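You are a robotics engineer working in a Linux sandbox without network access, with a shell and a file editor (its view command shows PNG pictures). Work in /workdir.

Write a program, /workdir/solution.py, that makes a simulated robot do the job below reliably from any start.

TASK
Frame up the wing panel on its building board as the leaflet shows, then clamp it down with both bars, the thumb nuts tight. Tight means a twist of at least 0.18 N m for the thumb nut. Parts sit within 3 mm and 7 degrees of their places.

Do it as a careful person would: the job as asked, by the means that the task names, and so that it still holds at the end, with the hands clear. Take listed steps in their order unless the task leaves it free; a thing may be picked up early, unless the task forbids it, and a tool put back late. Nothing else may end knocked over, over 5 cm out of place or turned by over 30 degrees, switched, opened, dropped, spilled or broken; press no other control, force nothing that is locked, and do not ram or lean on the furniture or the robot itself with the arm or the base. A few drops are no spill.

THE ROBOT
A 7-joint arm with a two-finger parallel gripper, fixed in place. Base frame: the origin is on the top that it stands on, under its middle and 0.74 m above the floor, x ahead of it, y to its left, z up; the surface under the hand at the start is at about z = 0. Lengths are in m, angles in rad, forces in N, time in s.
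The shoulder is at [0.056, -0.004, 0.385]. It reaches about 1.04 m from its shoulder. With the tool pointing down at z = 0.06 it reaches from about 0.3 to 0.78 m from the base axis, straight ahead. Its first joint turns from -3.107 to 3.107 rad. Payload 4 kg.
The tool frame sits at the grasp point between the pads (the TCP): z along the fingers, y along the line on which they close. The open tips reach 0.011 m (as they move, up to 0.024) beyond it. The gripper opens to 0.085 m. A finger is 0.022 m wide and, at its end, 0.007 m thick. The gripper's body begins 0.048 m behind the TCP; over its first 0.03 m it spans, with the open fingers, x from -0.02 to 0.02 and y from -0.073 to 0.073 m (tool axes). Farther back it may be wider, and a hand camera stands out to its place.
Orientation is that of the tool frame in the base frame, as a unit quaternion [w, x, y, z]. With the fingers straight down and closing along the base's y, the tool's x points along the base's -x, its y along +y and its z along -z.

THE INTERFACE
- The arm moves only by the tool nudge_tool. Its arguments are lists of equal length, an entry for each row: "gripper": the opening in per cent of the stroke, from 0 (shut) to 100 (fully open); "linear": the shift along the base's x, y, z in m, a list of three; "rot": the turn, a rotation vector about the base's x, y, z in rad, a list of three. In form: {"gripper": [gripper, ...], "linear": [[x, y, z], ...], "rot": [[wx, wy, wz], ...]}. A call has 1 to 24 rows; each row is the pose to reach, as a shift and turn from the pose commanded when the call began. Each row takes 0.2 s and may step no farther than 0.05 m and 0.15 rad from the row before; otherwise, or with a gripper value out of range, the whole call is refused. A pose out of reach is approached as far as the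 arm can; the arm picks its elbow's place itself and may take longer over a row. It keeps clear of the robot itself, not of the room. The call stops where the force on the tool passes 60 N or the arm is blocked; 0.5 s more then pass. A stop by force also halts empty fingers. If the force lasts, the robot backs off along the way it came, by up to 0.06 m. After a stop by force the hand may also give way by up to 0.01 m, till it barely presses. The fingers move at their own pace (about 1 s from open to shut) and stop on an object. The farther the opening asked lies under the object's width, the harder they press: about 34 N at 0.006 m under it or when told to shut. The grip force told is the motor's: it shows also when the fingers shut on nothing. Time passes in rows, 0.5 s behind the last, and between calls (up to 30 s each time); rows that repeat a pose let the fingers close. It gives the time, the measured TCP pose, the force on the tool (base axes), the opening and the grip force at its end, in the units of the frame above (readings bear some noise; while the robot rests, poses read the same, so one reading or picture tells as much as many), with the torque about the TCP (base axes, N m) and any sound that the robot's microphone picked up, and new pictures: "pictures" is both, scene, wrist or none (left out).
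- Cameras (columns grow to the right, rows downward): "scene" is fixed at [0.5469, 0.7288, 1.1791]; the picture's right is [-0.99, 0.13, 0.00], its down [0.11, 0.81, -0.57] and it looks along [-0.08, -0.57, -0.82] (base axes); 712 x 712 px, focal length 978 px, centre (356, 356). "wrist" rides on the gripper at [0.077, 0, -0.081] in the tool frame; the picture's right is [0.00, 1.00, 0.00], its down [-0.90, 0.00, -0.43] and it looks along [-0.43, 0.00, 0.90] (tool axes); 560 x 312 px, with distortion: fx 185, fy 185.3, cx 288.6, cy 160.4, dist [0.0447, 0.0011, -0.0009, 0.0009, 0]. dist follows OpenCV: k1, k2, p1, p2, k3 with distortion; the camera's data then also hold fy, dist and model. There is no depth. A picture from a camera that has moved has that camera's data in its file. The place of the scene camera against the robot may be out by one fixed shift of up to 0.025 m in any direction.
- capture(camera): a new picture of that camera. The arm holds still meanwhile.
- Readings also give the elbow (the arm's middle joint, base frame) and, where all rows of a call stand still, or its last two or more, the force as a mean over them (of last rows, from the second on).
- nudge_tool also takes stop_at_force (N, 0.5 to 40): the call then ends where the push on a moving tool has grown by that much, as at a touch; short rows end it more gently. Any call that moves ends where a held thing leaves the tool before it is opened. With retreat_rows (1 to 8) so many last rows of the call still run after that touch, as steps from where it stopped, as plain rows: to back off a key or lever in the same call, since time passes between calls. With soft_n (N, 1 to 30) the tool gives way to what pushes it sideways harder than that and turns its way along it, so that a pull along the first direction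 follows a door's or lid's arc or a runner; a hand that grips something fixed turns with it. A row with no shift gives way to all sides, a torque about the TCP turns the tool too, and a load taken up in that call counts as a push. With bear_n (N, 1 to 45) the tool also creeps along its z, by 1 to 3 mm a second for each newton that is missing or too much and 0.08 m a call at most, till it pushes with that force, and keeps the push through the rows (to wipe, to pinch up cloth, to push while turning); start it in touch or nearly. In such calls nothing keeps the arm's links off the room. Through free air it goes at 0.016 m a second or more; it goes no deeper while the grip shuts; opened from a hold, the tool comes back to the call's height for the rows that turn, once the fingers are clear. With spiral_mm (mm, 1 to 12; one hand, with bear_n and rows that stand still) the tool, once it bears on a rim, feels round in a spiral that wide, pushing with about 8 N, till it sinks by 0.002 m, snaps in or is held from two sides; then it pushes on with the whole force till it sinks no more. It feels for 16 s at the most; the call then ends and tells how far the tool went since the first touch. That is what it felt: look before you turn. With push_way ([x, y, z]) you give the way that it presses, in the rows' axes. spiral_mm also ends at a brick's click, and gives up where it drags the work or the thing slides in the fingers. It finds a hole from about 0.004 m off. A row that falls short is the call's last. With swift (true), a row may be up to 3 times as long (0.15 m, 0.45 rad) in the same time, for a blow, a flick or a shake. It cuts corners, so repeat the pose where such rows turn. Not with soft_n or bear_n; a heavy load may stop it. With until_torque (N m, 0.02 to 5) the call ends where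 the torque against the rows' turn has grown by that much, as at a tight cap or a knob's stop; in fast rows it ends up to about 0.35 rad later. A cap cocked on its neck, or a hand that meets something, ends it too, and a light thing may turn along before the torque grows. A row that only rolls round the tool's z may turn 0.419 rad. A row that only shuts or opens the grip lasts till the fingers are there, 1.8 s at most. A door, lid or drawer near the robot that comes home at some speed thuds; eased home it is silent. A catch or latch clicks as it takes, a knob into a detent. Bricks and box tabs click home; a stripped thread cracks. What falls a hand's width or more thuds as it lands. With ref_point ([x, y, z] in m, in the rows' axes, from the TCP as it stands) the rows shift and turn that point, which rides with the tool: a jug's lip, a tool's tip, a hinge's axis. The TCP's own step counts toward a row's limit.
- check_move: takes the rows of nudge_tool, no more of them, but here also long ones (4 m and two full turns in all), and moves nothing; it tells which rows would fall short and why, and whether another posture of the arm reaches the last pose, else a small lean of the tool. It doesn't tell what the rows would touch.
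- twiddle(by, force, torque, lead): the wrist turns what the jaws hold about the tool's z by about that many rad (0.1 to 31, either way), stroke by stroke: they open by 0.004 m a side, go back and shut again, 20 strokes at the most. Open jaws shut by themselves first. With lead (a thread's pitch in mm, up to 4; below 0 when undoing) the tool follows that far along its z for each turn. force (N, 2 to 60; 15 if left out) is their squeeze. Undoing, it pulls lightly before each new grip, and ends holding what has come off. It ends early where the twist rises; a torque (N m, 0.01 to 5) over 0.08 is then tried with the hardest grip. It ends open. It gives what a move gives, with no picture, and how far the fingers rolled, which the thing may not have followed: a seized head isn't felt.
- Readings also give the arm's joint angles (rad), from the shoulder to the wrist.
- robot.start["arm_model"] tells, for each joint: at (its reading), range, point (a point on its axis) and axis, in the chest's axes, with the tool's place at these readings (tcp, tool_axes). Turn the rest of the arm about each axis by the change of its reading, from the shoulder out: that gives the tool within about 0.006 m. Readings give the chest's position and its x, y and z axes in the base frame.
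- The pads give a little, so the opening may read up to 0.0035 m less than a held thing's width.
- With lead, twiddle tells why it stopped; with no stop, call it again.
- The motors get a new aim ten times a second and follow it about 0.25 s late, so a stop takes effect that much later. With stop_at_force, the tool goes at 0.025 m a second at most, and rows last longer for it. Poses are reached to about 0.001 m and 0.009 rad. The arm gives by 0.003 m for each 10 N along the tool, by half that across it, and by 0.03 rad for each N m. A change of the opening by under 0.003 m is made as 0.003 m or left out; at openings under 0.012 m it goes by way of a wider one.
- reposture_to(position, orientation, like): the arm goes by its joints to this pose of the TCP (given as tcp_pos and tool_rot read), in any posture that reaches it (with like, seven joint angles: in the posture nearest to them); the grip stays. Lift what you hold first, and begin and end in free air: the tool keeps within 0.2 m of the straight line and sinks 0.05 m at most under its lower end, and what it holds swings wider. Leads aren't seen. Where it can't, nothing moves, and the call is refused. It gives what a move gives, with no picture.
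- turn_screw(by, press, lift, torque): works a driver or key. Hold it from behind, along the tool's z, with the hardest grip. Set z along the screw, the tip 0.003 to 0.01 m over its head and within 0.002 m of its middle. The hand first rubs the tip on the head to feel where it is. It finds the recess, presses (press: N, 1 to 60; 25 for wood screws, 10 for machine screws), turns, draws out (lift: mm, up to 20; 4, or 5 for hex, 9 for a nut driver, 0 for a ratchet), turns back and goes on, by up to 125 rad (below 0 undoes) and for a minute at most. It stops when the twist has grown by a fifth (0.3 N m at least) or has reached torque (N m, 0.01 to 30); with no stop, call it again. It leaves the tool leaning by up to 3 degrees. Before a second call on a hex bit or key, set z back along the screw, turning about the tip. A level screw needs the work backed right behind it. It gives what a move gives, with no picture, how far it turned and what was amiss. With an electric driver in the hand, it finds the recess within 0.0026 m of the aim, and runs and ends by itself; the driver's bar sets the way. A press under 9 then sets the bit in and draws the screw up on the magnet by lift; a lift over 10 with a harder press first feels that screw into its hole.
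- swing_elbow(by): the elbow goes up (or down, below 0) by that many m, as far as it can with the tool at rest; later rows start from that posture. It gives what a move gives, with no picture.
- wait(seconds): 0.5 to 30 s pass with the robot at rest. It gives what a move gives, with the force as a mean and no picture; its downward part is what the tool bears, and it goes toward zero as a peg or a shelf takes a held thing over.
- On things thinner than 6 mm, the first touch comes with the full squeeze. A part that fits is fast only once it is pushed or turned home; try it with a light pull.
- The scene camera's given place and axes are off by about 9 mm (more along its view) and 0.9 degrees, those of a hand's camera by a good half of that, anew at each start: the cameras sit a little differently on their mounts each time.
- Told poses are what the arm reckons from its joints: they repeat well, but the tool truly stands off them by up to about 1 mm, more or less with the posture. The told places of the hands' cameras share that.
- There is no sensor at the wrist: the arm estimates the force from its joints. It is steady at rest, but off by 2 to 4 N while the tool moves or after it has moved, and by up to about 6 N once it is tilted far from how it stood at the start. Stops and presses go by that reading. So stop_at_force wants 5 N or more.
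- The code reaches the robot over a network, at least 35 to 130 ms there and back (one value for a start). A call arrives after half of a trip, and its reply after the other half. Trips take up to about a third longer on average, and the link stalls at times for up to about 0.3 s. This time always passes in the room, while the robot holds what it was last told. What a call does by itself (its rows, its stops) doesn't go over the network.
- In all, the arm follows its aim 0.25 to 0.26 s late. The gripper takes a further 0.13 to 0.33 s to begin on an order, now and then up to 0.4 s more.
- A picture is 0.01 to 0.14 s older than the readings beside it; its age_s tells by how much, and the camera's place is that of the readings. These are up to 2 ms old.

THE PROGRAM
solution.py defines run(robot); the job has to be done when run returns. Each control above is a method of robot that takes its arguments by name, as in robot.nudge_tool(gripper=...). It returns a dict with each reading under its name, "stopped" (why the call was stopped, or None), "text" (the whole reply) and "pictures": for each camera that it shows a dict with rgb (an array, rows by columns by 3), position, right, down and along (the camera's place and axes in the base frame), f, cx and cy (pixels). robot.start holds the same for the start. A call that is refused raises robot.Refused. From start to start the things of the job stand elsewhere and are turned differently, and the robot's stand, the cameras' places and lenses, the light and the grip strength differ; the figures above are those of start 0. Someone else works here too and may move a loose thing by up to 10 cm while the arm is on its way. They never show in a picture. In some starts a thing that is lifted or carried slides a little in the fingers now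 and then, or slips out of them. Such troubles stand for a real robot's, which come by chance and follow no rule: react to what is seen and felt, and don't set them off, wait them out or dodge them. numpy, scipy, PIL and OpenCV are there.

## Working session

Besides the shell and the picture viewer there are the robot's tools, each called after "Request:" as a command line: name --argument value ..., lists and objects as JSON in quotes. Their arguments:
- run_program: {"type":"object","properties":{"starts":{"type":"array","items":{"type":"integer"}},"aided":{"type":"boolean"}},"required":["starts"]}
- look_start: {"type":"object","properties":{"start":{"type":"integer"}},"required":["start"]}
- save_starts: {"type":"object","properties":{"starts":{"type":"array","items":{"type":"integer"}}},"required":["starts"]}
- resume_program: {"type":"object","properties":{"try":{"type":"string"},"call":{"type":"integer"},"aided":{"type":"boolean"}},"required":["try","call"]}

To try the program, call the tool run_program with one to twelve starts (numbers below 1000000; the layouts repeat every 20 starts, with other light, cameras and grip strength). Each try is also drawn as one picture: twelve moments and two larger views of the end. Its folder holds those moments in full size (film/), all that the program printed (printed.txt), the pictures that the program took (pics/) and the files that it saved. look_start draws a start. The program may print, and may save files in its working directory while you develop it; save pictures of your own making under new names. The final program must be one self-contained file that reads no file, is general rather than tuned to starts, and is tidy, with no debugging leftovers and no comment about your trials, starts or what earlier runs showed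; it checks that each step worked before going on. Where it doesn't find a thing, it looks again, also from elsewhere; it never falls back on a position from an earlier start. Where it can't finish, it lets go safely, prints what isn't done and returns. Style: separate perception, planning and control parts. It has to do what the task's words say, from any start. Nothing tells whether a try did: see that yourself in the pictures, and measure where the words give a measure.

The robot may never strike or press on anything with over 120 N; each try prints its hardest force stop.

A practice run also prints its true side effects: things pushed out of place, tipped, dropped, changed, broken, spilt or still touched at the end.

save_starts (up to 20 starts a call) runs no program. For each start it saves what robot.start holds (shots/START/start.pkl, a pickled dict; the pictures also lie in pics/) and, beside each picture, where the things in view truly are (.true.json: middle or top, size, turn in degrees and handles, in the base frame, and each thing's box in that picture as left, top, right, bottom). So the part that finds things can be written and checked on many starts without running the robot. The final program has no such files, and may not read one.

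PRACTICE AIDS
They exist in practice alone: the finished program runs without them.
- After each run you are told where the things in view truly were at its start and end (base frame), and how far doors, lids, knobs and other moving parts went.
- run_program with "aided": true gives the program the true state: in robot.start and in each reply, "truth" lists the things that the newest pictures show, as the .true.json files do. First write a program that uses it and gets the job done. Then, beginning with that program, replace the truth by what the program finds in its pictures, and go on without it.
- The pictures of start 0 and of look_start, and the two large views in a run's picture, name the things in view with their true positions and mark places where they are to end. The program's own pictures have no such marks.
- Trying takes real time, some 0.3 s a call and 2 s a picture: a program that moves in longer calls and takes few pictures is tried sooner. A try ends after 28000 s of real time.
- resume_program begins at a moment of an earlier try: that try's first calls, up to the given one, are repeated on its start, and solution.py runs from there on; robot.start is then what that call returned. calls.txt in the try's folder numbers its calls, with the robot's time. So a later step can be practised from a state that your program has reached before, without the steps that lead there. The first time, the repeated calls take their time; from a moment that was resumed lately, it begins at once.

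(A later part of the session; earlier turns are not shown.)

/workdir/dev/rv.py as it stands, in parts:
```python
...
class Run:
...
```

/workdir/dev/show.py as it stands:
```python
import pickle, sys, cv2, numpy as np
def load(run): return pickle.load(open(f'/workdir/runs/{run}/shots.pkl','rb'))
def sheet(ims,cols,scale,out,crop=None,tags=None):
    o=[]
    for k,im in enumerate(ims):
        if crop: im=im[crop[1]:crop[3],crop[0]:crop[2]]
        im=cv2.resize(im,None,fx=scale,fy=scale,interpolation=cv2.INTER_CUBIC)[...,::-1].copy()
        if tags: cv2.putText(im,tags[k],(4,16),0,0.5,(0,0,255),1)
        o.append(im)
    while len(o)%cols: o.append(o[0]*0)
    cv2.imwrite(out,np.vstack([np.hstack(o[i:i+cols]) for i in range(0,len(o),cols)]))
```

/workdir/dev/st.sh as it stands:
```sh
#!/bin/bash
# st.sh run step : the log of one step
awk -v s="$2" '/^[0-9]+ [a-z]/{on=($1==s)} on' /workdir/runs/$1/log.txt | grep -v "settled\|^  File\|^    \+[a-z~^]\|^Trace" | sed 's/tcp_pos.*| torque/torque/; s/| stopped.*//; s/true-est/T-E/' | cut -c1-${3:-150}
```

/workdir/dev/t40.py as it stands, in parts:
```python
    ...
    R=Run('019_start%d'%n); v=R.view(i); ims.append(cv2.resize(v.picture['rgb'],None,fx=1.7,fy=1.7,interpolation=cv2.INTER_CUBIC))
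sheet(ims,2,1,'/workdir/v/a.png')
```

```bash
cd /workdir/dev; ./st.sh 022_start11 3 140 | grep -v "misfit\|CLEARING\|fit pick" | sed -n '4,24p'; ./st.sh 022_start11 4 140 | grep -v "misfit\|CLEARING\|fit pick" | head -62;  ./st.sh 022_start19 4 140 | grep -v "misfit\|CLEARING\|fit pick" | head -20
```

```text
   shut 2.8
   SABOTAGE 5 of 7 [-177.0 3.6 100.0]
   DROPPED sabotage call 178
   fit locate #64 0.48 55 [-169.3 -3.7 61.9 -0.3 -180.0 0.0] stance 2 T-E [-80.9 27.8 -37.9] yaw 0.2 tilt 0.0
   fit locate #70 0.93 82 [-250.6 23.3 23.4 -0.0 -0.0 -0.2] stance 0 T-E [0.4 0.8 0.6] yaw 0.2 tilt 0.0
   SEARCH [-250.6 23.3 23.4 -0.0 -0.0 -0.2]
   grasp [-250.6 23.3 23.4] [-0.0 31.2 24.1 89.8 -10.0 0.0 14.0]
   touch [0.3 0.2 -0.0] [1.3 0.3 0.9]  call 204
   ! nudge_tool stopped in row 2: the held thing left the tool; the commanded pose is now the measured one 
   DROPPED it slipped out of the fingers call 205
   shut 0.0
   fit locate #74 0.56 59 [-247.5 30.5 30.2 -2.2 -29.4 2.5] stance 0 T-E [-9.7 -7.4 -14.2] yaw 83.6 tilt 90.0
   fit locate #80 0.94 77 [-256.9 22.9 15.6 1.4 -90.0 0.8] stance 1 T-E [-0.3 0.2 0.4] yaw -4.4 tilt 90.0
   SEARCH [-256.9 22.9 15.6 1.4 -90.0 0.8]
   grasp [-324.9 30.5 17.6] [-0.0 4.0 22.6 90.0 0.0 -0.0 14.0]
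   touch [0.5 -0.2 0.2] [2.3 -0.1 0.7]  call 228
   shut 2.8
   ! nudge_tool stopped in row 5: the held thing left the tool; the commanded pose is now the measured one 
   DROPPED it slipped out of the fingers call 230
   shut 0.0
   fit locate #84 0.44 70 [-285.9 20.2 83.8 5.6 49.7 -5.1] stance 3 T-E [28.7 2.9 -67.8] yaw -89.6 tilt 90.0
4 root rib call 267 t 412.8
   DRAG [-256.9 19.1 42.1] [-31.0 -0.8 -0.0]
   touch [0.1 -0.0 0.7] [0.5 -0.1 2.3] stop call 269
   fit locate #98 0.97 144 [-285.9 22.6 16.0 1.7 -90.0 0.9] stance 1 T-E [-0.3 0.5 0.0] yaw -63.4 tilt 90.0
   DRAG [-285.8 18.8 42.5] [-2.0 -0.1 -0.0]
   touch [-0.7 0.2 0.7] [0.5 -0.1 2.2] stop call 279
   fit locate #101 0.97 174 [-281.4 23.1 15.8 1.4 -90.0 0.7] stance 1 T-E [0.2 1.0 0.2] yaw 53.7 tilt 90.0
   DRAG [-281.3 19.3 42.3] [-6.0 -0.1 0.0]
   touch [0.0 -0.0 0.7] [0.6 1.4 1.2] stop call 289
   fit locate #104 0.96 136 [-287.2 23.7 16.0 1.5 -90.0 0.6] stance 1 T-E [0.0 0.4 -0.0] yaw -69.3 tilt 90.0
   DRAG [-287.1 19.9 42.5] [-1.0 -0.0 -0.0]
   touch [-0.1 0.2 0.4] [1.2 -0.3 1.6] stop call 299
   fit locate #107 0.97 138 [-286.6 23.7 16.0 2.1 -90.0 1.2] stance 1 T-E [0.4 0.4 0.0] yaw -69.1 tilt 90.0
   DRAG [-286.4 19.9 42.4] [-1.0 -0.0 0.0]
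   touch [0.1 -0.3 0.5] [0.6 0.7 4.6]  call 309
   fit locate #110 0.97 138 [-286.6 24.1 16.0 2.3 -90.0 1.5] stance 1 T-E [0.4 1.0 0.0] yaw -70.1 tilt 90.0
   DRAG [-286.5 20.3 42.5] [-1.0 -0.0 -0.0]
   touch [-0.0 -0.5 4.4] [1.5 -0.9 -0.1] stop call 319
   fit locate #113 0.97 139 [-286.5 24.1 15.4 2.3 -90.0 1.5] stance 1 T-E [0.3 1.0 0.6] yaw -70.4 tilt 90.0
   DRAG [-286.4 20.3 41.9] [-1.0 -0.0 0.0]
   touch [-0.1 0.6 1.2] [0.8 1.1 2.4] stop call 329
   fit locate #116 0.96 136 [-288.1 24.4 15.6 2.2 -90.0 1.4] stance 1 T-E [-0.1 0.7 0.4] yaw -72.4 tilt 90.0
   grasp [-288.1 24.4 15.6] [21.5 20.4 0.0 92.3 0.5 0.0 30.0]
   touch [0.0 0.2 -0.4] [0.6 0.2 1.1]  call 343
   shut 19.6
   touch [0.2 0.0 16.2] [0.6 -0.5 2.5] stop call 347
   shut 0.0
   fit locate #120 0.45 99 [-194.1 -174.9 -4.6 111.6 117.8 -25.6] stance 2 T-E [11.9 25.0 6.6] yaw 10.4 tilt 90.0
   fit locate #126 0.79 111 [-181.8 -150.5 0.7 -89.1 54.1 89.4] stance 3 T-E [-0.4 0.6 1.3] yaw 76.2 tilt 90.0
   SEARCH [-181.8 -150.5 0.7 -89.1 54.1 89.4]
   grasp [-181.8 -150.5 0.7] [-22.7 -3.6 -0.0 -152.2 -0.1 0.3 30.0]
   touch [-0.2 -0.1 3.3] [-1.8 0.7 8.2]  call 374
   DROPPED the fingers met something on the way call 374
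   fit locate #130 0.80 178 [-181.7 -150.3 0.6 -89.2 54.0 89.4] stance 3 T-E [-0.5 0.4 1.4] yaw 76.3 tilt 90.0
   grasp [-181.7 -150.3 0.6] [-22.7 -3.6 -0.0 -152.2 -0.1 0.2 30.0]
   touch [-0.6 0.4 3.2] [-1.6 1.0 5.6]  call 386
   DROPPED the fingers met something on the way call 386
   fit locate #134 0.80 178 [-182.0 -150.5 1.2 -89.2 54.1 89.5] stance 3 T-E [-0.2 0.6 0.8] yaw 76.3 tilt 90.0
   grasp [-182.0 -150.5 1.2] [-22.0 20.4 -0.0 -152.1 -0.2 0.3 30.0]
   touch [-0.3 0.5 4.1] [-0.4 1.6 8.9]  call 397
   DROPPED the fingers met something on the way call 397
   fit locate #138 0.81 180 [-181.4 -150.3 0.2 -89.2 54.0 89.4] stance 3 T-E [-0.8 0.4 1.8] yaw 76.5 tilt 90.0
   grasp [-181.4 -150.3 0.2] [-23.3 -27.6 -0.0 -152.2 -0.1 0.2 30.0]
   touch [-1.2 -0.5 -0.1] [1.0 0.9 2.7]  call 409
   shut 18.8
   ! nudge_tool stopped in row 4: the held thing left the tool; the commanded pose is now the measured one 
   DROPPED it slipped out of the fingers call 411
   shut 0.0
   fit locate #142 0.21 43 [-198.0 -162.2 58.3 -47.0 25.4 117.3] stance 0 T-E [-6.2 -8.7 -56.3] yaw 71.2 tilt 90.0
   fit locate #148 0.94 131 [-204.1 -171.1 0.4 -93.7 49.5 93.6] stance 3 T-E [-0.1 0.2 1.6] yaw -18.5 tilt 90.0
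   SEARCH [-204.1 -171.1 0.4 -93.7 49.5 93.6]
   grasp [-204.1 -171.1 0.4] [-22.9 -3.6 -0.0 -145.8 0.0 -0.1 30.0]
   touch [-0.1 -0.4 -0.5] [0.0 2.8 1.4]  call 437
   shut 18.8
   ramp joints [0.1 72.9 25.4 95.1 -15.3 -91.8 68.8] t 716.2
   shut 0.0
   DROPPED it slid off the pad call 445
   shut 0.0
   fit locate #152 0.20 25 [-225.1 -57.7 225.9 -160.1 -0.1 -65.7] stance 2 T-E [38.9 58.8 -197.9] yaw 3.6 tilt 0.0
   fit locate #158 0.95 141 [-358.1 -159.6 0.6 33.1 -85.5 33.1] stance 1 T-E [-0.1 0.7 1.4] yaw -53.9 tilt 90.0
   SEARCH [-358.1 -159.6 0.6 33.1 -85.5 33.1]
   grasp [-358.1 -159.6 0.6] [22.8 -3.6 0.0 132.3 0.0 0.0 30.0]
4 root rib call 182 t 271.9
   DRAG [-221.5 10.1 28.3] [-14.0 0.5 -0.0]
   touch [0.8 0.0 1.2] [1.2 -0.3 1.2]  call 184
   fit locate #64 0.73 127 [-221.4 14.7 0.9 1.1 115.5 -0.8] stance 3 T-E [-0.6 -0.0 1.1] yaw 71.0 tilt 90.0
   DRAG [-211.9 10.9 25.9] [18.0 -0.4 -0.0]
   touch [-1.0 -0.4 13.0] [4.7 3.3 -2.2] stop call 194
 GAVEUP FellShort('the arm fell short of its aim')
    B.withdraw(0.04)
 FellShort('the arm fell short of its aim')
```

```bash
cd /workdir/dev; cat > vw.py <<'EOF'
# vw.py run:i,run:i ... : sheet of raw pictures
import sys
from rv import *
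ims=[]; runs={}
for a in sys.argv[2:]:
    n,i=a.split(':'); n=n.replace('_','_start')
    if n not in runs: runs={n:Run(n)}
    im=runs[n].S[int(i)][1][1]['rgb']; s=float(sys.argv[1])*312/im.shape[0]
    im=cv2.resize(im,None,fx=s,fy=s,interpolation=cv2.INTER_CUBIC); im=cv2.copyMakeBorder(im,0,0,0,int(560*float(sys.argv[1]))-im.shape[1],0) if im.shape[1]<int(560*float(sys.argv[1])) else im
    ims.append(cv2.putText(im.copy(),a,(5,15),0,0.5,(255,0,0),1))
sheet(ims,3 if float(sys.argv[1])<1.3 else 2,1,'/workdir/v/a.png')
EOF
python vw.py 1.15 022_11:71 022_11:117 022_11:127 022_11:149 022_19:60 022_19:62 022_10:43 022_6:70 022_13:68
```

```text
(no output)
```

View /workdir/v/a.png

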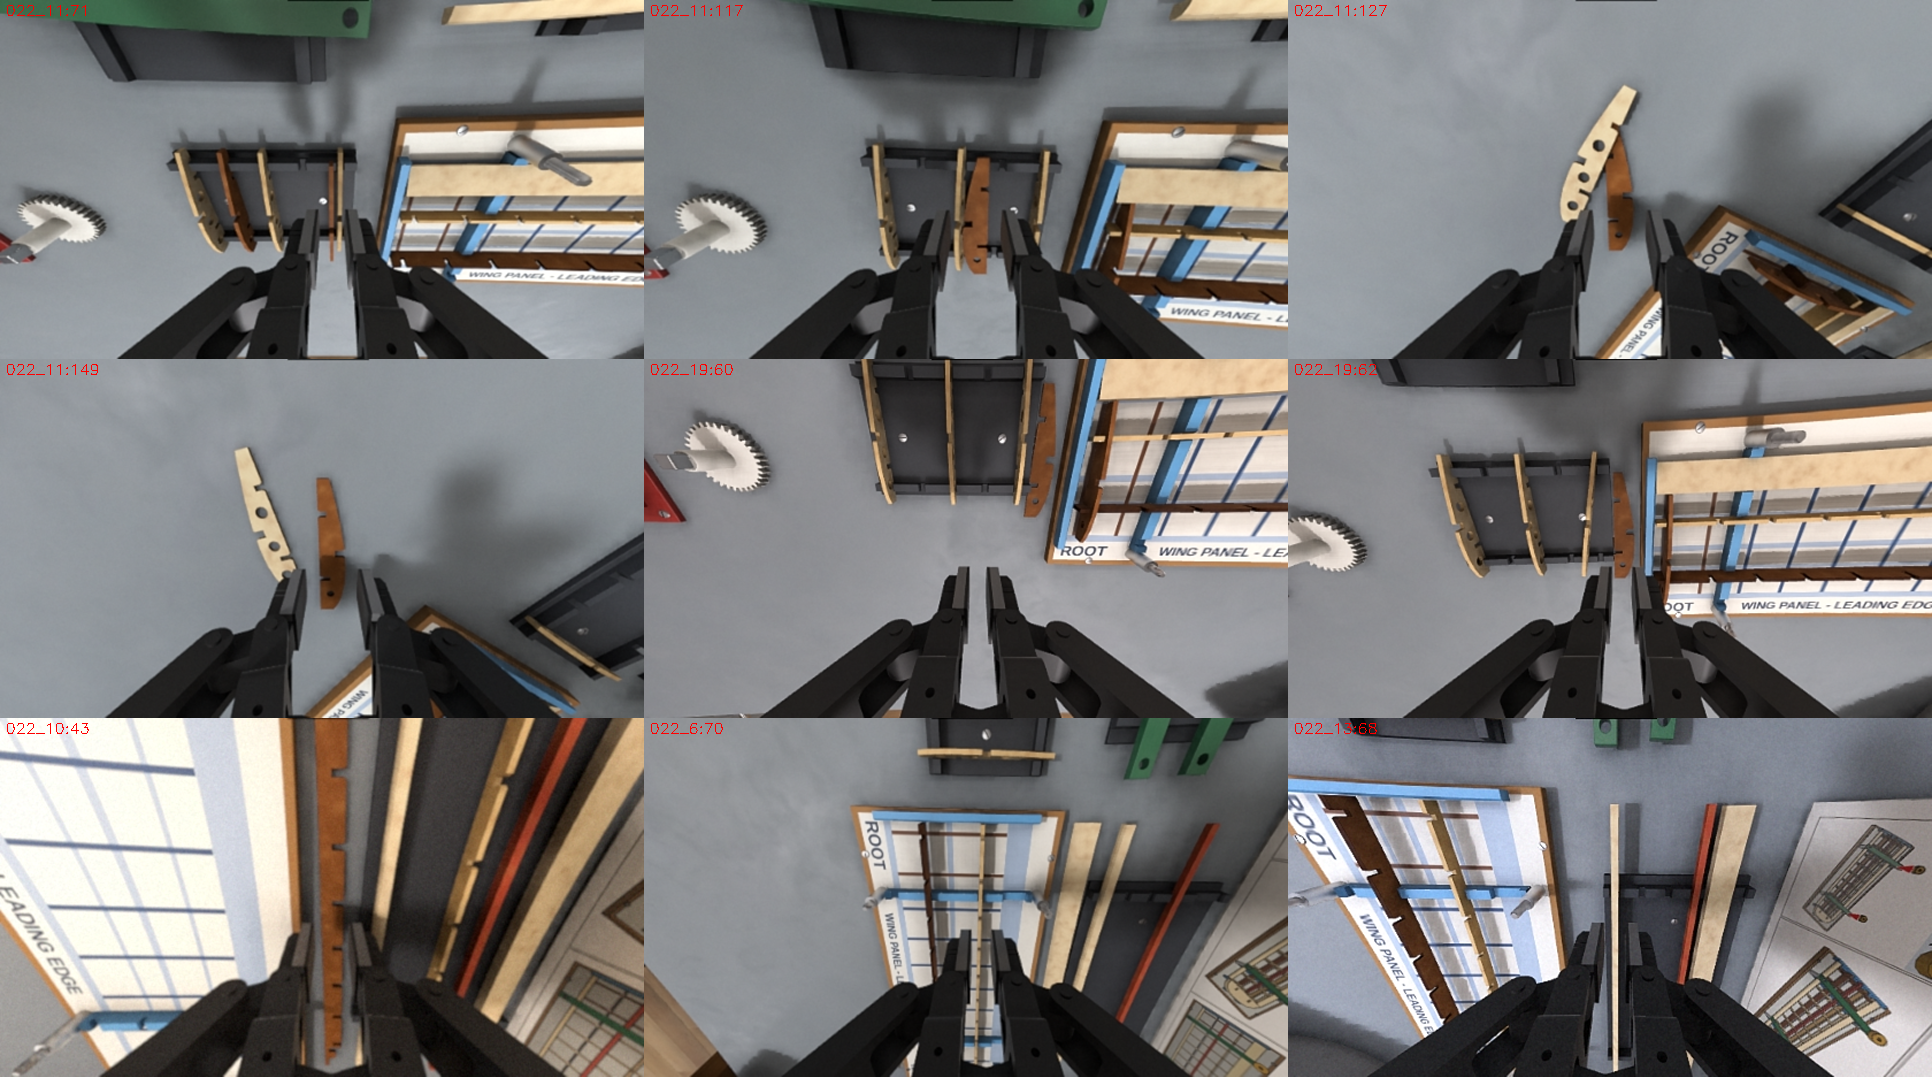

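```bash
cd /workdir/dev; for a in "16 10" "16 11" "16 12" "12 3" "13 1"; do set -- $a; echo "--- $1"; ./st.sh 022_start$1 $2 150 | grep -v "shut\|fit pick" | head -17; done
```

```text
--- 16
10 wing rib call 285 t 412.3
   grasp [325.0 30.5 17.8] [-0.0 6.3 22.3 89.9 -7.5 0.0 14.0]
   touch [0.1 0.4 -0.1] [0.5 1.8 0.2]  call 290
   held #93 [-0.0 0.1 0.0 -0.0 0.0 0.0] T-E [-0.1 0.6 -0.6] yaw 0.2 tilt 0.0
   touch [-0.2 -0.4 4.0] [0.5 1.0 1.2] stop call 297
   fit locate #96 0.91 148 [78.3 1.0 29.2 5.4 0.0 -0.0] stance 0 T-E [0.5 -0.9 0.8] yaw 0.0 tilt 6.0
   misfit 6.6 x [-0.7 1.0 1.7 5.4 0.0 -0.0] | seat T-E [-0.2 0.1 2.5] yaw -0.0 tilt 6.0
   grasp [78.3 1.0 29.2] [-0.0 7.8 22.9 90.0 -7.1 0.0 14.0]
   touch [-0.0 0.2 0.1] [-1.0 0.6 1.0]  call 309
   held #98 [-0.1 -3.3 0.0 0.0 0.0 0.0] T-E [-0.3 2.5 0.2] yaw 0.1 tilt 1.0
   touch [0.0 0.6 8.9] [0.7 1.2 3.1] stop call 316
   touch [0.2 -0.6 3.3] [0.6 1.3 0.8] stop call 320
   fit locate #101 0.92 144 [79.1 1.2 26.9 -0.0 -0.0 0.0] stance 0 T-E [-0.3 -1.1 1.1] yaw -0.0 tilt 0.0
   misfit 1.8 x [0.1 1.2 -0.6 -0.0 -0.0 0.0] | seat T-E [-0.2 0.1 0.5] yaw -0.0 tilt 0.0
--- 16
11 wing rib call 327 t 465.1
   grasp [352.0 30.4 17.7] [-0.0 7.1 22.6 90.0 -10.0 -0.0 14.0]
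   touch [0.3 -0.0 -0.3] [1.3 0.5 -0.9]  call 332
   held #103 [0.0 1.2 -0.0 0.0 -0.0 -0.0] T-E [-0.8 -0.9 -3.1] yaw -0.2 tilt 1.0
   touch [0.4 0.4 1.6] [-0.1 0.9 8.1]  call 341
   fit locate #106 0.91 149 [116.9 0.7 26.9 -0.0 -0.0 0.2] stance 0 T-E [-0.1 -0.6 1.1] yaw -0.2 tilt 0.0
   misfit 1.2 x [-0.1 0.7 -0.6 -0.0 -0.0 0.2] | seat T-E [-0.2 0.1 0.5] yaw -0.0 tilt 0.0
--- 16
12 wing rib call 348 t 491.6
   grasp [-352.5 30.2 17.0] [-0.0 7.1 22.6 89.9 -10.0 0.0 14.0]
   touch [0.7 0.1 -0.4] [0.5 0.5 0.3]  call 356
   held #108 [0.0 -2.5 0.0 -0.0 -0.0 -0.0] T-E [-0.6 2.9 0.3] yaw 0.1 tilt 0.0
   touch [0.2 -0.3 2.6] [1.0 0.9 9.8]  call 365
   fit locate #111 0.63 98 [154.8 1.7 26.4 -0.0 -0.0 -0.1] stance 0 T-E [0.0 0.4 7.6] yaw 0.1 tilt 1.0
 GAVEUP Trouble('no wing rib was found')
--- 12
3 root rib call 175 t 274.7
   grasp [-271.1 30.5 17.5] [-0.0 4.0 22.6 89.9 0.0 -0.0 14.0]
   touch [-0.3 0.1 0.1] [1.0 -1.1 -0.4]  call 181
   held #62 [-0.1 -0.4 -0.0 0.0 0.0 0.0] T-E [0.5 1.3 -0.2] yaw -0.2 tilt 0.0
   touch [-0.8 0.4 1.5] [0.1 0.8 5.0]  call 187
   fit locate #65 0.98 93 [-187.2 1.4 28.3 5.2 0.0 -0.3] stance 0 T-E [0.5 -0.8 1.7] yaw 0.3 tilt 6.0
   misfit 5.5 x [-0.2 1.4 0.8 5.2 0.0 -0.3] | seat T-E [0.4 0.6 2.5] yaw 0.0 tilt 6.0
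   grasp [-187.2 1.4 28.3] [-0.0 4.0 22.6 89.7 5.2 -0.0 14.0]
   touch [0.7 -0.0 -0.5] [0.7 0.9 -0.2]  call 201
   held #67 [0.1 -1.3 -0.0 -0.0 -0.0 -0.0] T-E [0.1 0.8 1.8] yaw -0.2 tilt 1.0
   touch [-0.2 -0.0 1.6] [-2.3 -0.7 3.2]  call 208
   fit locate #70 0.97 136 [-186.8 2.6 35.0 -0.0 0.0 0.7] stance 0 T-E [0.1 -0.7 0.0] yaw 0.3 tilt 1.0
   misfit 10.6 x [0.2 2.6 7.5 -0.0 0.0 0.7] | seat T-E [0.4 2.0 7.5] yaw 1.0 tilt 1.0
   grasp [-186.8 2.6 35.0] [-0.0 4.0 22.6 90.7 -0.0 0.0 14.0]
   touch [0.4 -0.0 -0.2] [-0.5 1.2 0.8]  call 219
   held #72 [-0.0 -1.1 0.0 -0.0 0.0 0.0] T-E [1.0 0.8 0.3] yaw 0.0 tilt 1.0
   touch [-0.3 0.6 -0.0] [-0.8 1.0 0.9]  call 226
--- 13
1 rear spar call 85 t 150.9
   grasp [-4.0 194.6 17.9] [0.0 -0.0 19.6 -179.9 -0.0 0.0 10.0]
   touch [0.0 0.9 0.2] [-0.8 0.7 0.8]  call 91
   touch [-0.2 -0.3 5.2] [-0.7 1.3 2.3] stop call 98
   fit locate #40 0.84 186 [-4.2 29.1 25.8 -0.0 -1.2 -0.3] stance 0 T-E [-0.0 -0.3 0.2] yaw 0.3 tilt 10.0
   misfit 6.3 x [-0.2 0.1 2.3 -0.0 -1.2 -0.3] | seat T-E [-0.2 -0.1 2.5] yaw 0.0 tilt 10.0
   grasp [-4.2 29.1 25.8] [0.0 -0.0 19.6 179.7 -0.0 -1.2 14.0]
   touch [-0.4 0.2 -0.7] [0.1 0.1 0.6]  call 115
   touch [-0.8 -0.0 3.6] [-1.5 0.0 8.7]  call 123
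   fit locate #46 0.94 219 [-6.6 29.0 25.5 -0.0 1.2 0.1] stance 0 T-E [0.3 0.6 0.5] yaw -0.1 tilt 1.0
   misfit 6.5 x [-2.6 0.0 2.0 -0.0 1.2 0.1] | seat T-E [-2.3 0.6 2.5] yaw 0.0 tilt 1.0
   grasp [-6.6 29.0 25.5] [0.0 -0.0 19.6 -179.9 -0.0 1.2 14.0]
   touch [-0.2 0.3 -0.1] [-0.6 -1.0 0.8]  call 139
   touch [-0.9 0.3 1.8] [-1.3 0.4 1.2] stop call 144
   fit locate #52 0.90 183 [-3.4 29.2 23.1 -0.0 0.0 0.1] stance 0 T-E [0.6 -0.3 0.9] yaw -0.1 tilt 0.0
   misfit 1.0 x [0.6 0.2 -0.4 -0.0 0.0 0.1] | seat T-E [1.2 -0.1 0.5] yaw 0.0 tilt 0.0
```

```bash
cd /workdir; ls; wc -l src/*; cat src/a_geometry.py src/b_kit.py
```

```text
__pycache__
dev
pics
runs
shots
solution.py
src
start0
tri.py
v
  166 src/a_geometry.py
  183 src/b_kit.py
  538 src/c_perception.py
  264 src/d_planning.py
  134 src/e_control.py
  167 src/f_lookout.py
  225 src/g_builder.py
 1677 total
"""Frames up the wing panel on its building board, then clamps it with two bars and thumb nuts.

Poses are 4x4 matrices in the board frame: x along the span toward the tip, y toward the trailing
edge, z up from the table. Outlines and sizes of the kit are written in millimetres.
"""
import contextlib
import functools
import itertools
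from collections import namedtuple
from dataclasses import dataclass

import cv2
import numpy as np
from numpy.linalg import inv, norm
from scipy import ndimage
from scipy.optimize import least_squares
from scipy.spatial import ConvexHull
from scipy.spatial.transform import Rotation

MM = 0.001
DEG = np.pi / 180
X, Y, Z = np.eye(3)


class Trouble(Exception):
    """A step could not be done."""


# ======================================================================================
# Geometry
# ======================================================================================

def pose(shift=(0, 0, 0), turn=(0, 0, 0)):
    matrix = np.eye(4)
    matrix[:3, :3] = cv2.Rodrigues(np.array(turn, float))[0]
    matrix[:3, 3] = shift
    return matrix


def pose_from_axes(position, axes):
    left, _, right = np.linalg.svd(np.array(axes, float).T)
    matrix = pose(position)
    matrix[:3, :3] = left @ right
    return matrix


def turn_of(matrix):
    return Rotation.from_matrix(matrix[:3, :3]).as_rotvec()


def twist_of(matrix):
    return np.r_[matrix[:3, 3], turn_of(matrix)]


def twisted(twist):
    return pose(twist[:3], twist[3:])


def apply(matrix, points):
    return np.asarray(points) @ matrix[:3, :3].T + matrix[:3, 3]


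def raised(matrix, height):
    return pose(height * Z) @ matrix


def moved_to(matrix, position):
    return pose(position - matrix[:3, 3]) @ matrix


def unit(vectors):
    return vectors / (norm(vectors, axis=-1, keepdims=True) + 1e-12)


def wrapped(angle):
    return (angle + np.pi) % (2 * np.pi) - np.pi


def heading_of(vector):
    return np.arctan2(vector[1], vector[0])


def direction(heading):
    return np.array([np.cos(heading), np.sin(heading), 0])


def tool_pose(position, heading, tilt=(0, 0, 0)):
    """The tool pointing down with its camera on the side of the heading, and then tilted."""
    return pose(position, tilt) @ pose(turn=heading * Z) @ pose(turn=np.pi * X)


def heading_and_tilt(tool):
    tilt = unit(np.cross(-Z, tool[:3, 2])) * np.arccos(np.clip(-tool[2, 2], -1, 1))
    return heading_of((pose(turn=-tilt) @ tool)[:3, 0]), tilt


class Prism:
    """A convex outline across one axis, drawn out along that axis from low to high."""

    def __init__(self, axis, low, high, outline):
        outline = np.array(outline, float)
        outline = outline[ConvexHull(outline).vertices]
        area, *moments = (cv2.moments(np.float32(outline))[key] for key in ("m00", "m10", "m01"))
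        self.volume = area * (high - low)
        self.centroid = np.insert(np.divide(moments, area), axis, (low + high) / 2) * MM
        outline = outline * MM
        lower, upper = (np.insert(outline, axis, level * MM, axis=1) for level in (low, high))
        step = np.roll(outline, -1, axis=0) - outline
        sides = np.insert(unit(step[:, ::-1] * (1, -1)), axis, 0, axis=1)
        cap = np.eye(3)[axis]
        self.corners = np.vstack([lower, upper])
        self.normals = np.vstack([sides, -cap, cap])
        self.levels = (self.corners @ self.normals.T).max(axis=0)
        self.edges = []
        for i, side in enumerate(sides):
            j = (i + 1) % len(sides)
            self.edges += [(lower[i], lower[j], side, -cap), (upper[i], upper[j], side, cap),
                           (lower[j], upper[j], side, sides[j])]


def box(xs, ys, zs):
    return Prism(2, *zs, list(itertools.product(xs, ys)))


def cylinder(x, y, diameter, zs, sides=8):
    angles = (np.arange(sides) + 0.5) * 2 * np.pi / sides
    return Prism(2, *zs, (x, y) + diameter / 2 * np.c_[np.cos(angles), np.sin(angles)])


class Solids:
    """Placed prisms, stacked so that rays and gaps are worked out for all of them at once."""

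    def __init__(self, placed):
        corners = max(len(prism.corners) for prism, _ in placed)
        faces = max(len(prism.levels) for prism, _ in placed)
        self.corners = np.array([np.resize(apply(at, prism.corners), (corners, 3))
                                 for prism, at in placed])
        self.normals = np.array([np.resize(prism.normals @ at[:3, :3].T, (faces, 3))
                                 for prism, at in placed])
        self.levels = (self.corners @ self.normals.transpose(0, 2, 1)).max(axis=1)

    def entry(self, origin, rays, grow=0.0):
        """Where each ray enters each solid, as a share of the ray; infinite if it misses."""
        rate = self.normals @ rays.T
        rate[np.abs(rate) < 1e-12] = 1e-12
        share = (self.levels + grow - self.normals @ origin)[..., None] / rate
        enter = np.where(rate < 0, share, 0).max(axis=1)
        leave = np.where(rate > 0, share, np.inf).min(axis=1)
        return np.where(enter < leave, enter, np.inf)

    def gap(self, prisms, at):
        """A lower bound for the distance from these solids to the prisms placed at a pose."""
        gaps = []
        for prism in prisms:
            corners = apply(at, prism.corners)
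            normals = prism.normals @ at[:3, :3].T
            ours = ((self.normals @ corners.T).min(axis=2) - self.levels).max(axis=1)
            theirs = (self.corners @ normals.T).min(axis=1) - (corners @ normals.T).max(axis=0)
            gaps.append(np.maximum(ours, theirs.max(axis=1)).min())
        return min(gaps)


def placed(prisms, at=np.eye(4)):
    return [(prism, at) for prism in prisms]



# ======================================================================================
# The kit, the workplace and the hand
# ======================================================================================

# A way for a part to rest: turn takes its frame to one with z up, in which the rest is given.
Stance = namedtuple("Stance", "turn width height hold")


class Kind:
    """A kind of part. Its frame is at its middle, with the axes that it has on the board.

    colour names the paint that shows it best and gives the range of its redness. along is its long
    axis. hold tells where on that axis, and how high, the fingertips take it. symmetries are the
    turns that leave it as it is.
    """

    def __init__(self, name, prisms, colour, along, hold, symmetries=()):
        self.name, self.prisms = name, prisms
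        self.paint, *self.redness = colour
        self.along, self.across = along, 1 - along
        self.axis = np.eye(3)[along]
        self.symmetries = [pose()] + [pose(turn=turn) for turn in symmetries]
        self.corners = np.vstack([prism.corners for prism in prisms])
        self.size = np.ptp(self.corners, axis=0)
        self.length, self.width, self.height = self.size[[along, 1 - along, 2]]
        self.ends = np.outer((-0.5, 0.5), self.length * self.axis)
        self.upright = Stance(pose(), self.width, self.height,
                              (hold[0] * self.axis + hold[1] * Z) * MM)
        self.stances = [self.upright]
        balance = self.axis * np.average([prism.centroid for prism in prisms], axis=0,
                                         weights=[prism.volume for prism in prisms])
        for quarters in (1, 2, 3):
            width, height = np.roll((self.width, self.height), quarters)
            self.stances.append(Stance(pose(turn=quarters * np.pi / 2 * self.axis), width, height,
                                       balance - (height / 2 + MM) * Z))
        samples = []
        for start, end, face, other_face in (edge for prism in prisms for edge in prism.edges):
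            count = int(np.clip(norm(end - start) / (3 * MM), 2, 40))
            samples += [(start + (end - start) * share, unit(end - start), face, other_face)
                        for share in (np.arange(count) + 1) / (count + 1)]
        self.points, self.tangents, self.faces, self.other_faces = np.swapaxes(samples, 0, 1)


@dataclass(eq=False)
class Part:
    """A part, or a seat for one. balks counts the times that the fingers failed to take it."""

    kind: Kind
    pose: np.ndarray
    balks: int = 0

    @property
    def middle(self):
        return self.pose[:3, 3]

    @property
    def solids(self):
        return placed(self.kind.prisms, self.pose)

    @property
    def stance(self):
        return max(self.kind.stances, key=lambda stance: (self.pose @ stance.turn)[2, 2])

    def covers(self, point):
        """Whether a point lies in the part, or over or under it."""
        level = np.r_[point[:2], self.middle[2]]
        return (np.abs(apply(inv(self.pose), level)) < self.kind.size / 2 + 5 * MM).all()


def solids_of(parts):
    return [solid for part in parts for solid in part.solids]


def spar_prisms(height):
    floor = -height / 2
    return [box((-193, 164), (-1.5, 1.5), (floor, -floor)),
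            box((164, 193), (-1.5, 1.5), (floor, floor + 4)),
            box((170.5, 180.5), (-1.5, 1.5), (floor + 4, floor + 11))]


def strip_prisms(*section):
    return [Prism(0, -177, 177, section)]


LIGHT_WOOD, DARK_WOOD = ("warm", 0.1, 0.54), ("warm", 0.54, 0.73)
RED, GOLD, GREEN = ("warm", 0.73, 1.2), ("warm", 0.0, 0.54), ("green", -np.inf, np.inf)
HALF_TURNS = np.pi * np.eye(3)
RIB_PRISMS = [Prism(0, -1.5, 1.5, [
    (-51, -9.5), (51, -9.5), (51, -2), (34, 2.5), (19, 5.8), (3, 8.5), (-11, 9.5), (-21, 9.5),
    (-30, 8.6), (-38, 6.8), (-45, 4.3), (-51, 1)])]
TIP_PRISMS = [Prism(2, -5, 5, [
    (-18.5, 56), (-18.5, -56), (-2.3, -53.9), (9.5, -44.4), (16.4, -29.2), (18.6, -7.8),
    (17.6, 18.3), (11.5, 38.6), (-0.1, 50.9)])]

MAIN_SPAR = Kind("main spar", spar_prisms(16), DARK_WOOD, 0, (0, -6))
REAR_SPAR = Kind("rear spar", spar_prisms(11), LIGHT_WOOD, 0, (0, -4.5))
TRAILING_EDGE = Kind("trailing edge", strip_prisms((-11, -3.5), (11, -3.5), (11, -2), (-11, 3.5)),
                     LIGHT_WOOD, 0, (0, -6.5))
LEADING_EDGE = Kind("leading edge", strip_prisms((3, -5.25), (3, 5.25), (0, 4.5), (-2.3, 2),
                                                 (-3, -1), (-3, -5.25)), LIGHT_WOOD, 0, (4, -6))
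STRINGER = Kind("top stringer", [box((-177, 177), (-2.5, 2.5), (-3.5, 3.5))], RED, 0, (4, -5.5),
                HALF_TURNS)
ROOT_RIB = Kind("root rib", RIB_PRISMS, DARK_WOOD, 1, (4, -1.5))
WING_RIB = Kind("wing rib", RIB_PRISMS, LIGHT_WOOD, 1, (4, -3))
TIP_BLOCK = Kind("tip block", TIP_PRISMS, LIGHT_WOOD, 1, (22, 1))
BAR = Kind("bar", [box((-7, 7), (-86, 86), (-4, 4))], GREEN, 1, (0, -2), HALF_TURNS)
NUT = Kind("thumb nut", [cylinder(0, 0, 26, (-3.5, 6.5), sides=16), cylinder(0, 0, 14, (-6.5, -3.5))],
           GOLD, 1, (0, -2), [np.pi * Z])

RIB_STATIONS = np.arange(-187, 156, 38)
POST_STATIONS = (-130, 98)
PIN_Y, STUD_Y, STUD_TOP = -69, 85, 57

# The leaflet's steps, in their order: what goes in, and where its middle ends.
SEATS = [Part(kind, pose(np.array(middle) * MM)) for kind, middle in [
    (MAIN_SPAR, (-4, -21, 26)),
    (REAR_SPAR, (-4, 29, 23.5)),
    (TRAILING_EDGE, (-20, 62.2, 21.5)),
    *((ROOT_RIB, (x, 0, 27.5)) for x in RIB_STATIONS[:2]),
    *((WING_RIB, (x, 0, 27.5)) for x in RIB_STATIONS[2:]),
    (LEADING_EDGE, (-20, -54, 23.25)),
    (STRINGER, (-20, 0, 32.5)),
    (TIP_BLOCK, (179.4, 2.9, 27)),
    *((BAR, (x, 8, 41)) for x in POST_STATIONS),
    *((NUT, (x, STUD_Y, 51.5)) for x in POST_STATIONS)]]
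SEAT_PLAY, SEAT_TURN = 3 * MM, 7 * DEG

BOARD_X, BOARD_Y, BOARD_TOP, BOARD_RIM = (-207, 208), (-84, 99), 12, 4
# Lines printed on the plan, as (place, width).
RIB_LINES = [(x, 3) for x in RIB_STATIONS]
SPAN_LINES = [(-54, 6), (-21, 3), (0, 5), (29, 3), (62.2, 22)]
JIG_BLOCKS = [box((-205, -197.3), (-60, 75), (12, 25)),
              *(box((x - 4, x + 4), (-62.7, 78.6), (12, 23)) for x in POST_STATIONS),
              *(box((x, x + 8), (y - 5, y + 5), (12, 25))
                for x, y in ((157.3, -54), (157.3, 62), (189.3, -21), (189.3, 29)))]
POSTS = [cylinder(x, y, diameter, zs) for x in POST_STATIONS
         for y, top in ((PIN_Y, 50), (STUD_Y, STUD_TOP))
         for diameter, zs in ((12, (12, 37)), (6.5, (37, top)))]
BOARD = placed([box(BOARD_X, BOARD_Y, (0, BOARD_TOP)), *JIG_BLOCKS, *POSTS])
# What is as brown as the parts: the board's rim and the lines for the root ribs.
BROWN_PATCHES = placed([
    *(box((x, x + way * BOARD_RIM), BOARD_Y, (0, BOARD_TOP)) for x, way in zip(BOARD_X, (1, -1))),
    *(box(BOARD_X, (y, y + way * BOARD_RIM), (0, BOARD_TOP)) for y, way in zip(BOARD_Y, (1, -1))),
    *(box((x - 1.5, x + 1.5), (-51, 51), (BOARD_TOP - 0.1, BOARD_TOP)) for x in RIB_STATIONS[:2])])
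TABLE = placed([box((-2000, 2000), (-2000, 2000), (-50, 0))])

STROKE, FINGER_WIDTH = 85 * MM, 22 * MM
WRIST = np.array([0, 0, -309.5]) * MM
EYE = np.array([77, 0, -81]) * MM
HAND_BODY = [box((-42, 42), (-45, 45), (-320, -75)), box((-62, -30), (-22, 22), (-100, -55)),
             box((40, 102), (-25, 25), (-120, -68)), box((0, 82), (-47, 47), (-165, -112))]
ROBOT_STAND = [box((-100, 122), (-132, 222), (55, 102)), cylinder(0, 50, 190, (0, 55)),
               cylinder(60, 0, 110, (100, 440)), cylinder(-60, 170, 90, (100, 1200))]


def backdrop(foot, end):
    """The leaflet's stand, from the line of its foot to its end, and the wall behind it."""
    stand = Prism(0, -900, 0, [(0, 0), (100, 285), (200, 0), (200, 285)])
    return placed([stand, box((-1500, 1500), (135, 400), (0, 1500))], pose((end, foot, 0)))


def tip_reach(opening):
    """How far the fingertips reach beyond the TCP."""
    link = 57 * MM
    return np.sqrt(link ** 2 - (opening / 2 - 5 * MM) ** 2) - 32.8 * MM


@functools.lru_cache(maxsize=None)
def finger_prisms(opening):
    inner, tip = opening / 2 / MM, tip_reach(opening) / MM
    prisms = []
    for side in (1, -1):
        outlines = (
            (11, itertools.product((inner, inner + 7), (tip - 38, tip))),
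            (7, itertools.product((inner + 7, inner + 13), (tip - 44, tip - 6))),
            (17, [(inner + 2.5, tip - 35), (inner + 14, tip - 35), (20, -90), (6, -90)]),
            (12, [(inner + 12, tip - 44), (inner + 30, tip - 42), (inner + 33, tip - 50),
                  (max(66, inner + 30), -66), (30, -90)]))
        prisms += [Prism(0, -half, half, np.array(list(outline)) * (side, 1))
                   for half, outline in outlines]
    return prisms
```

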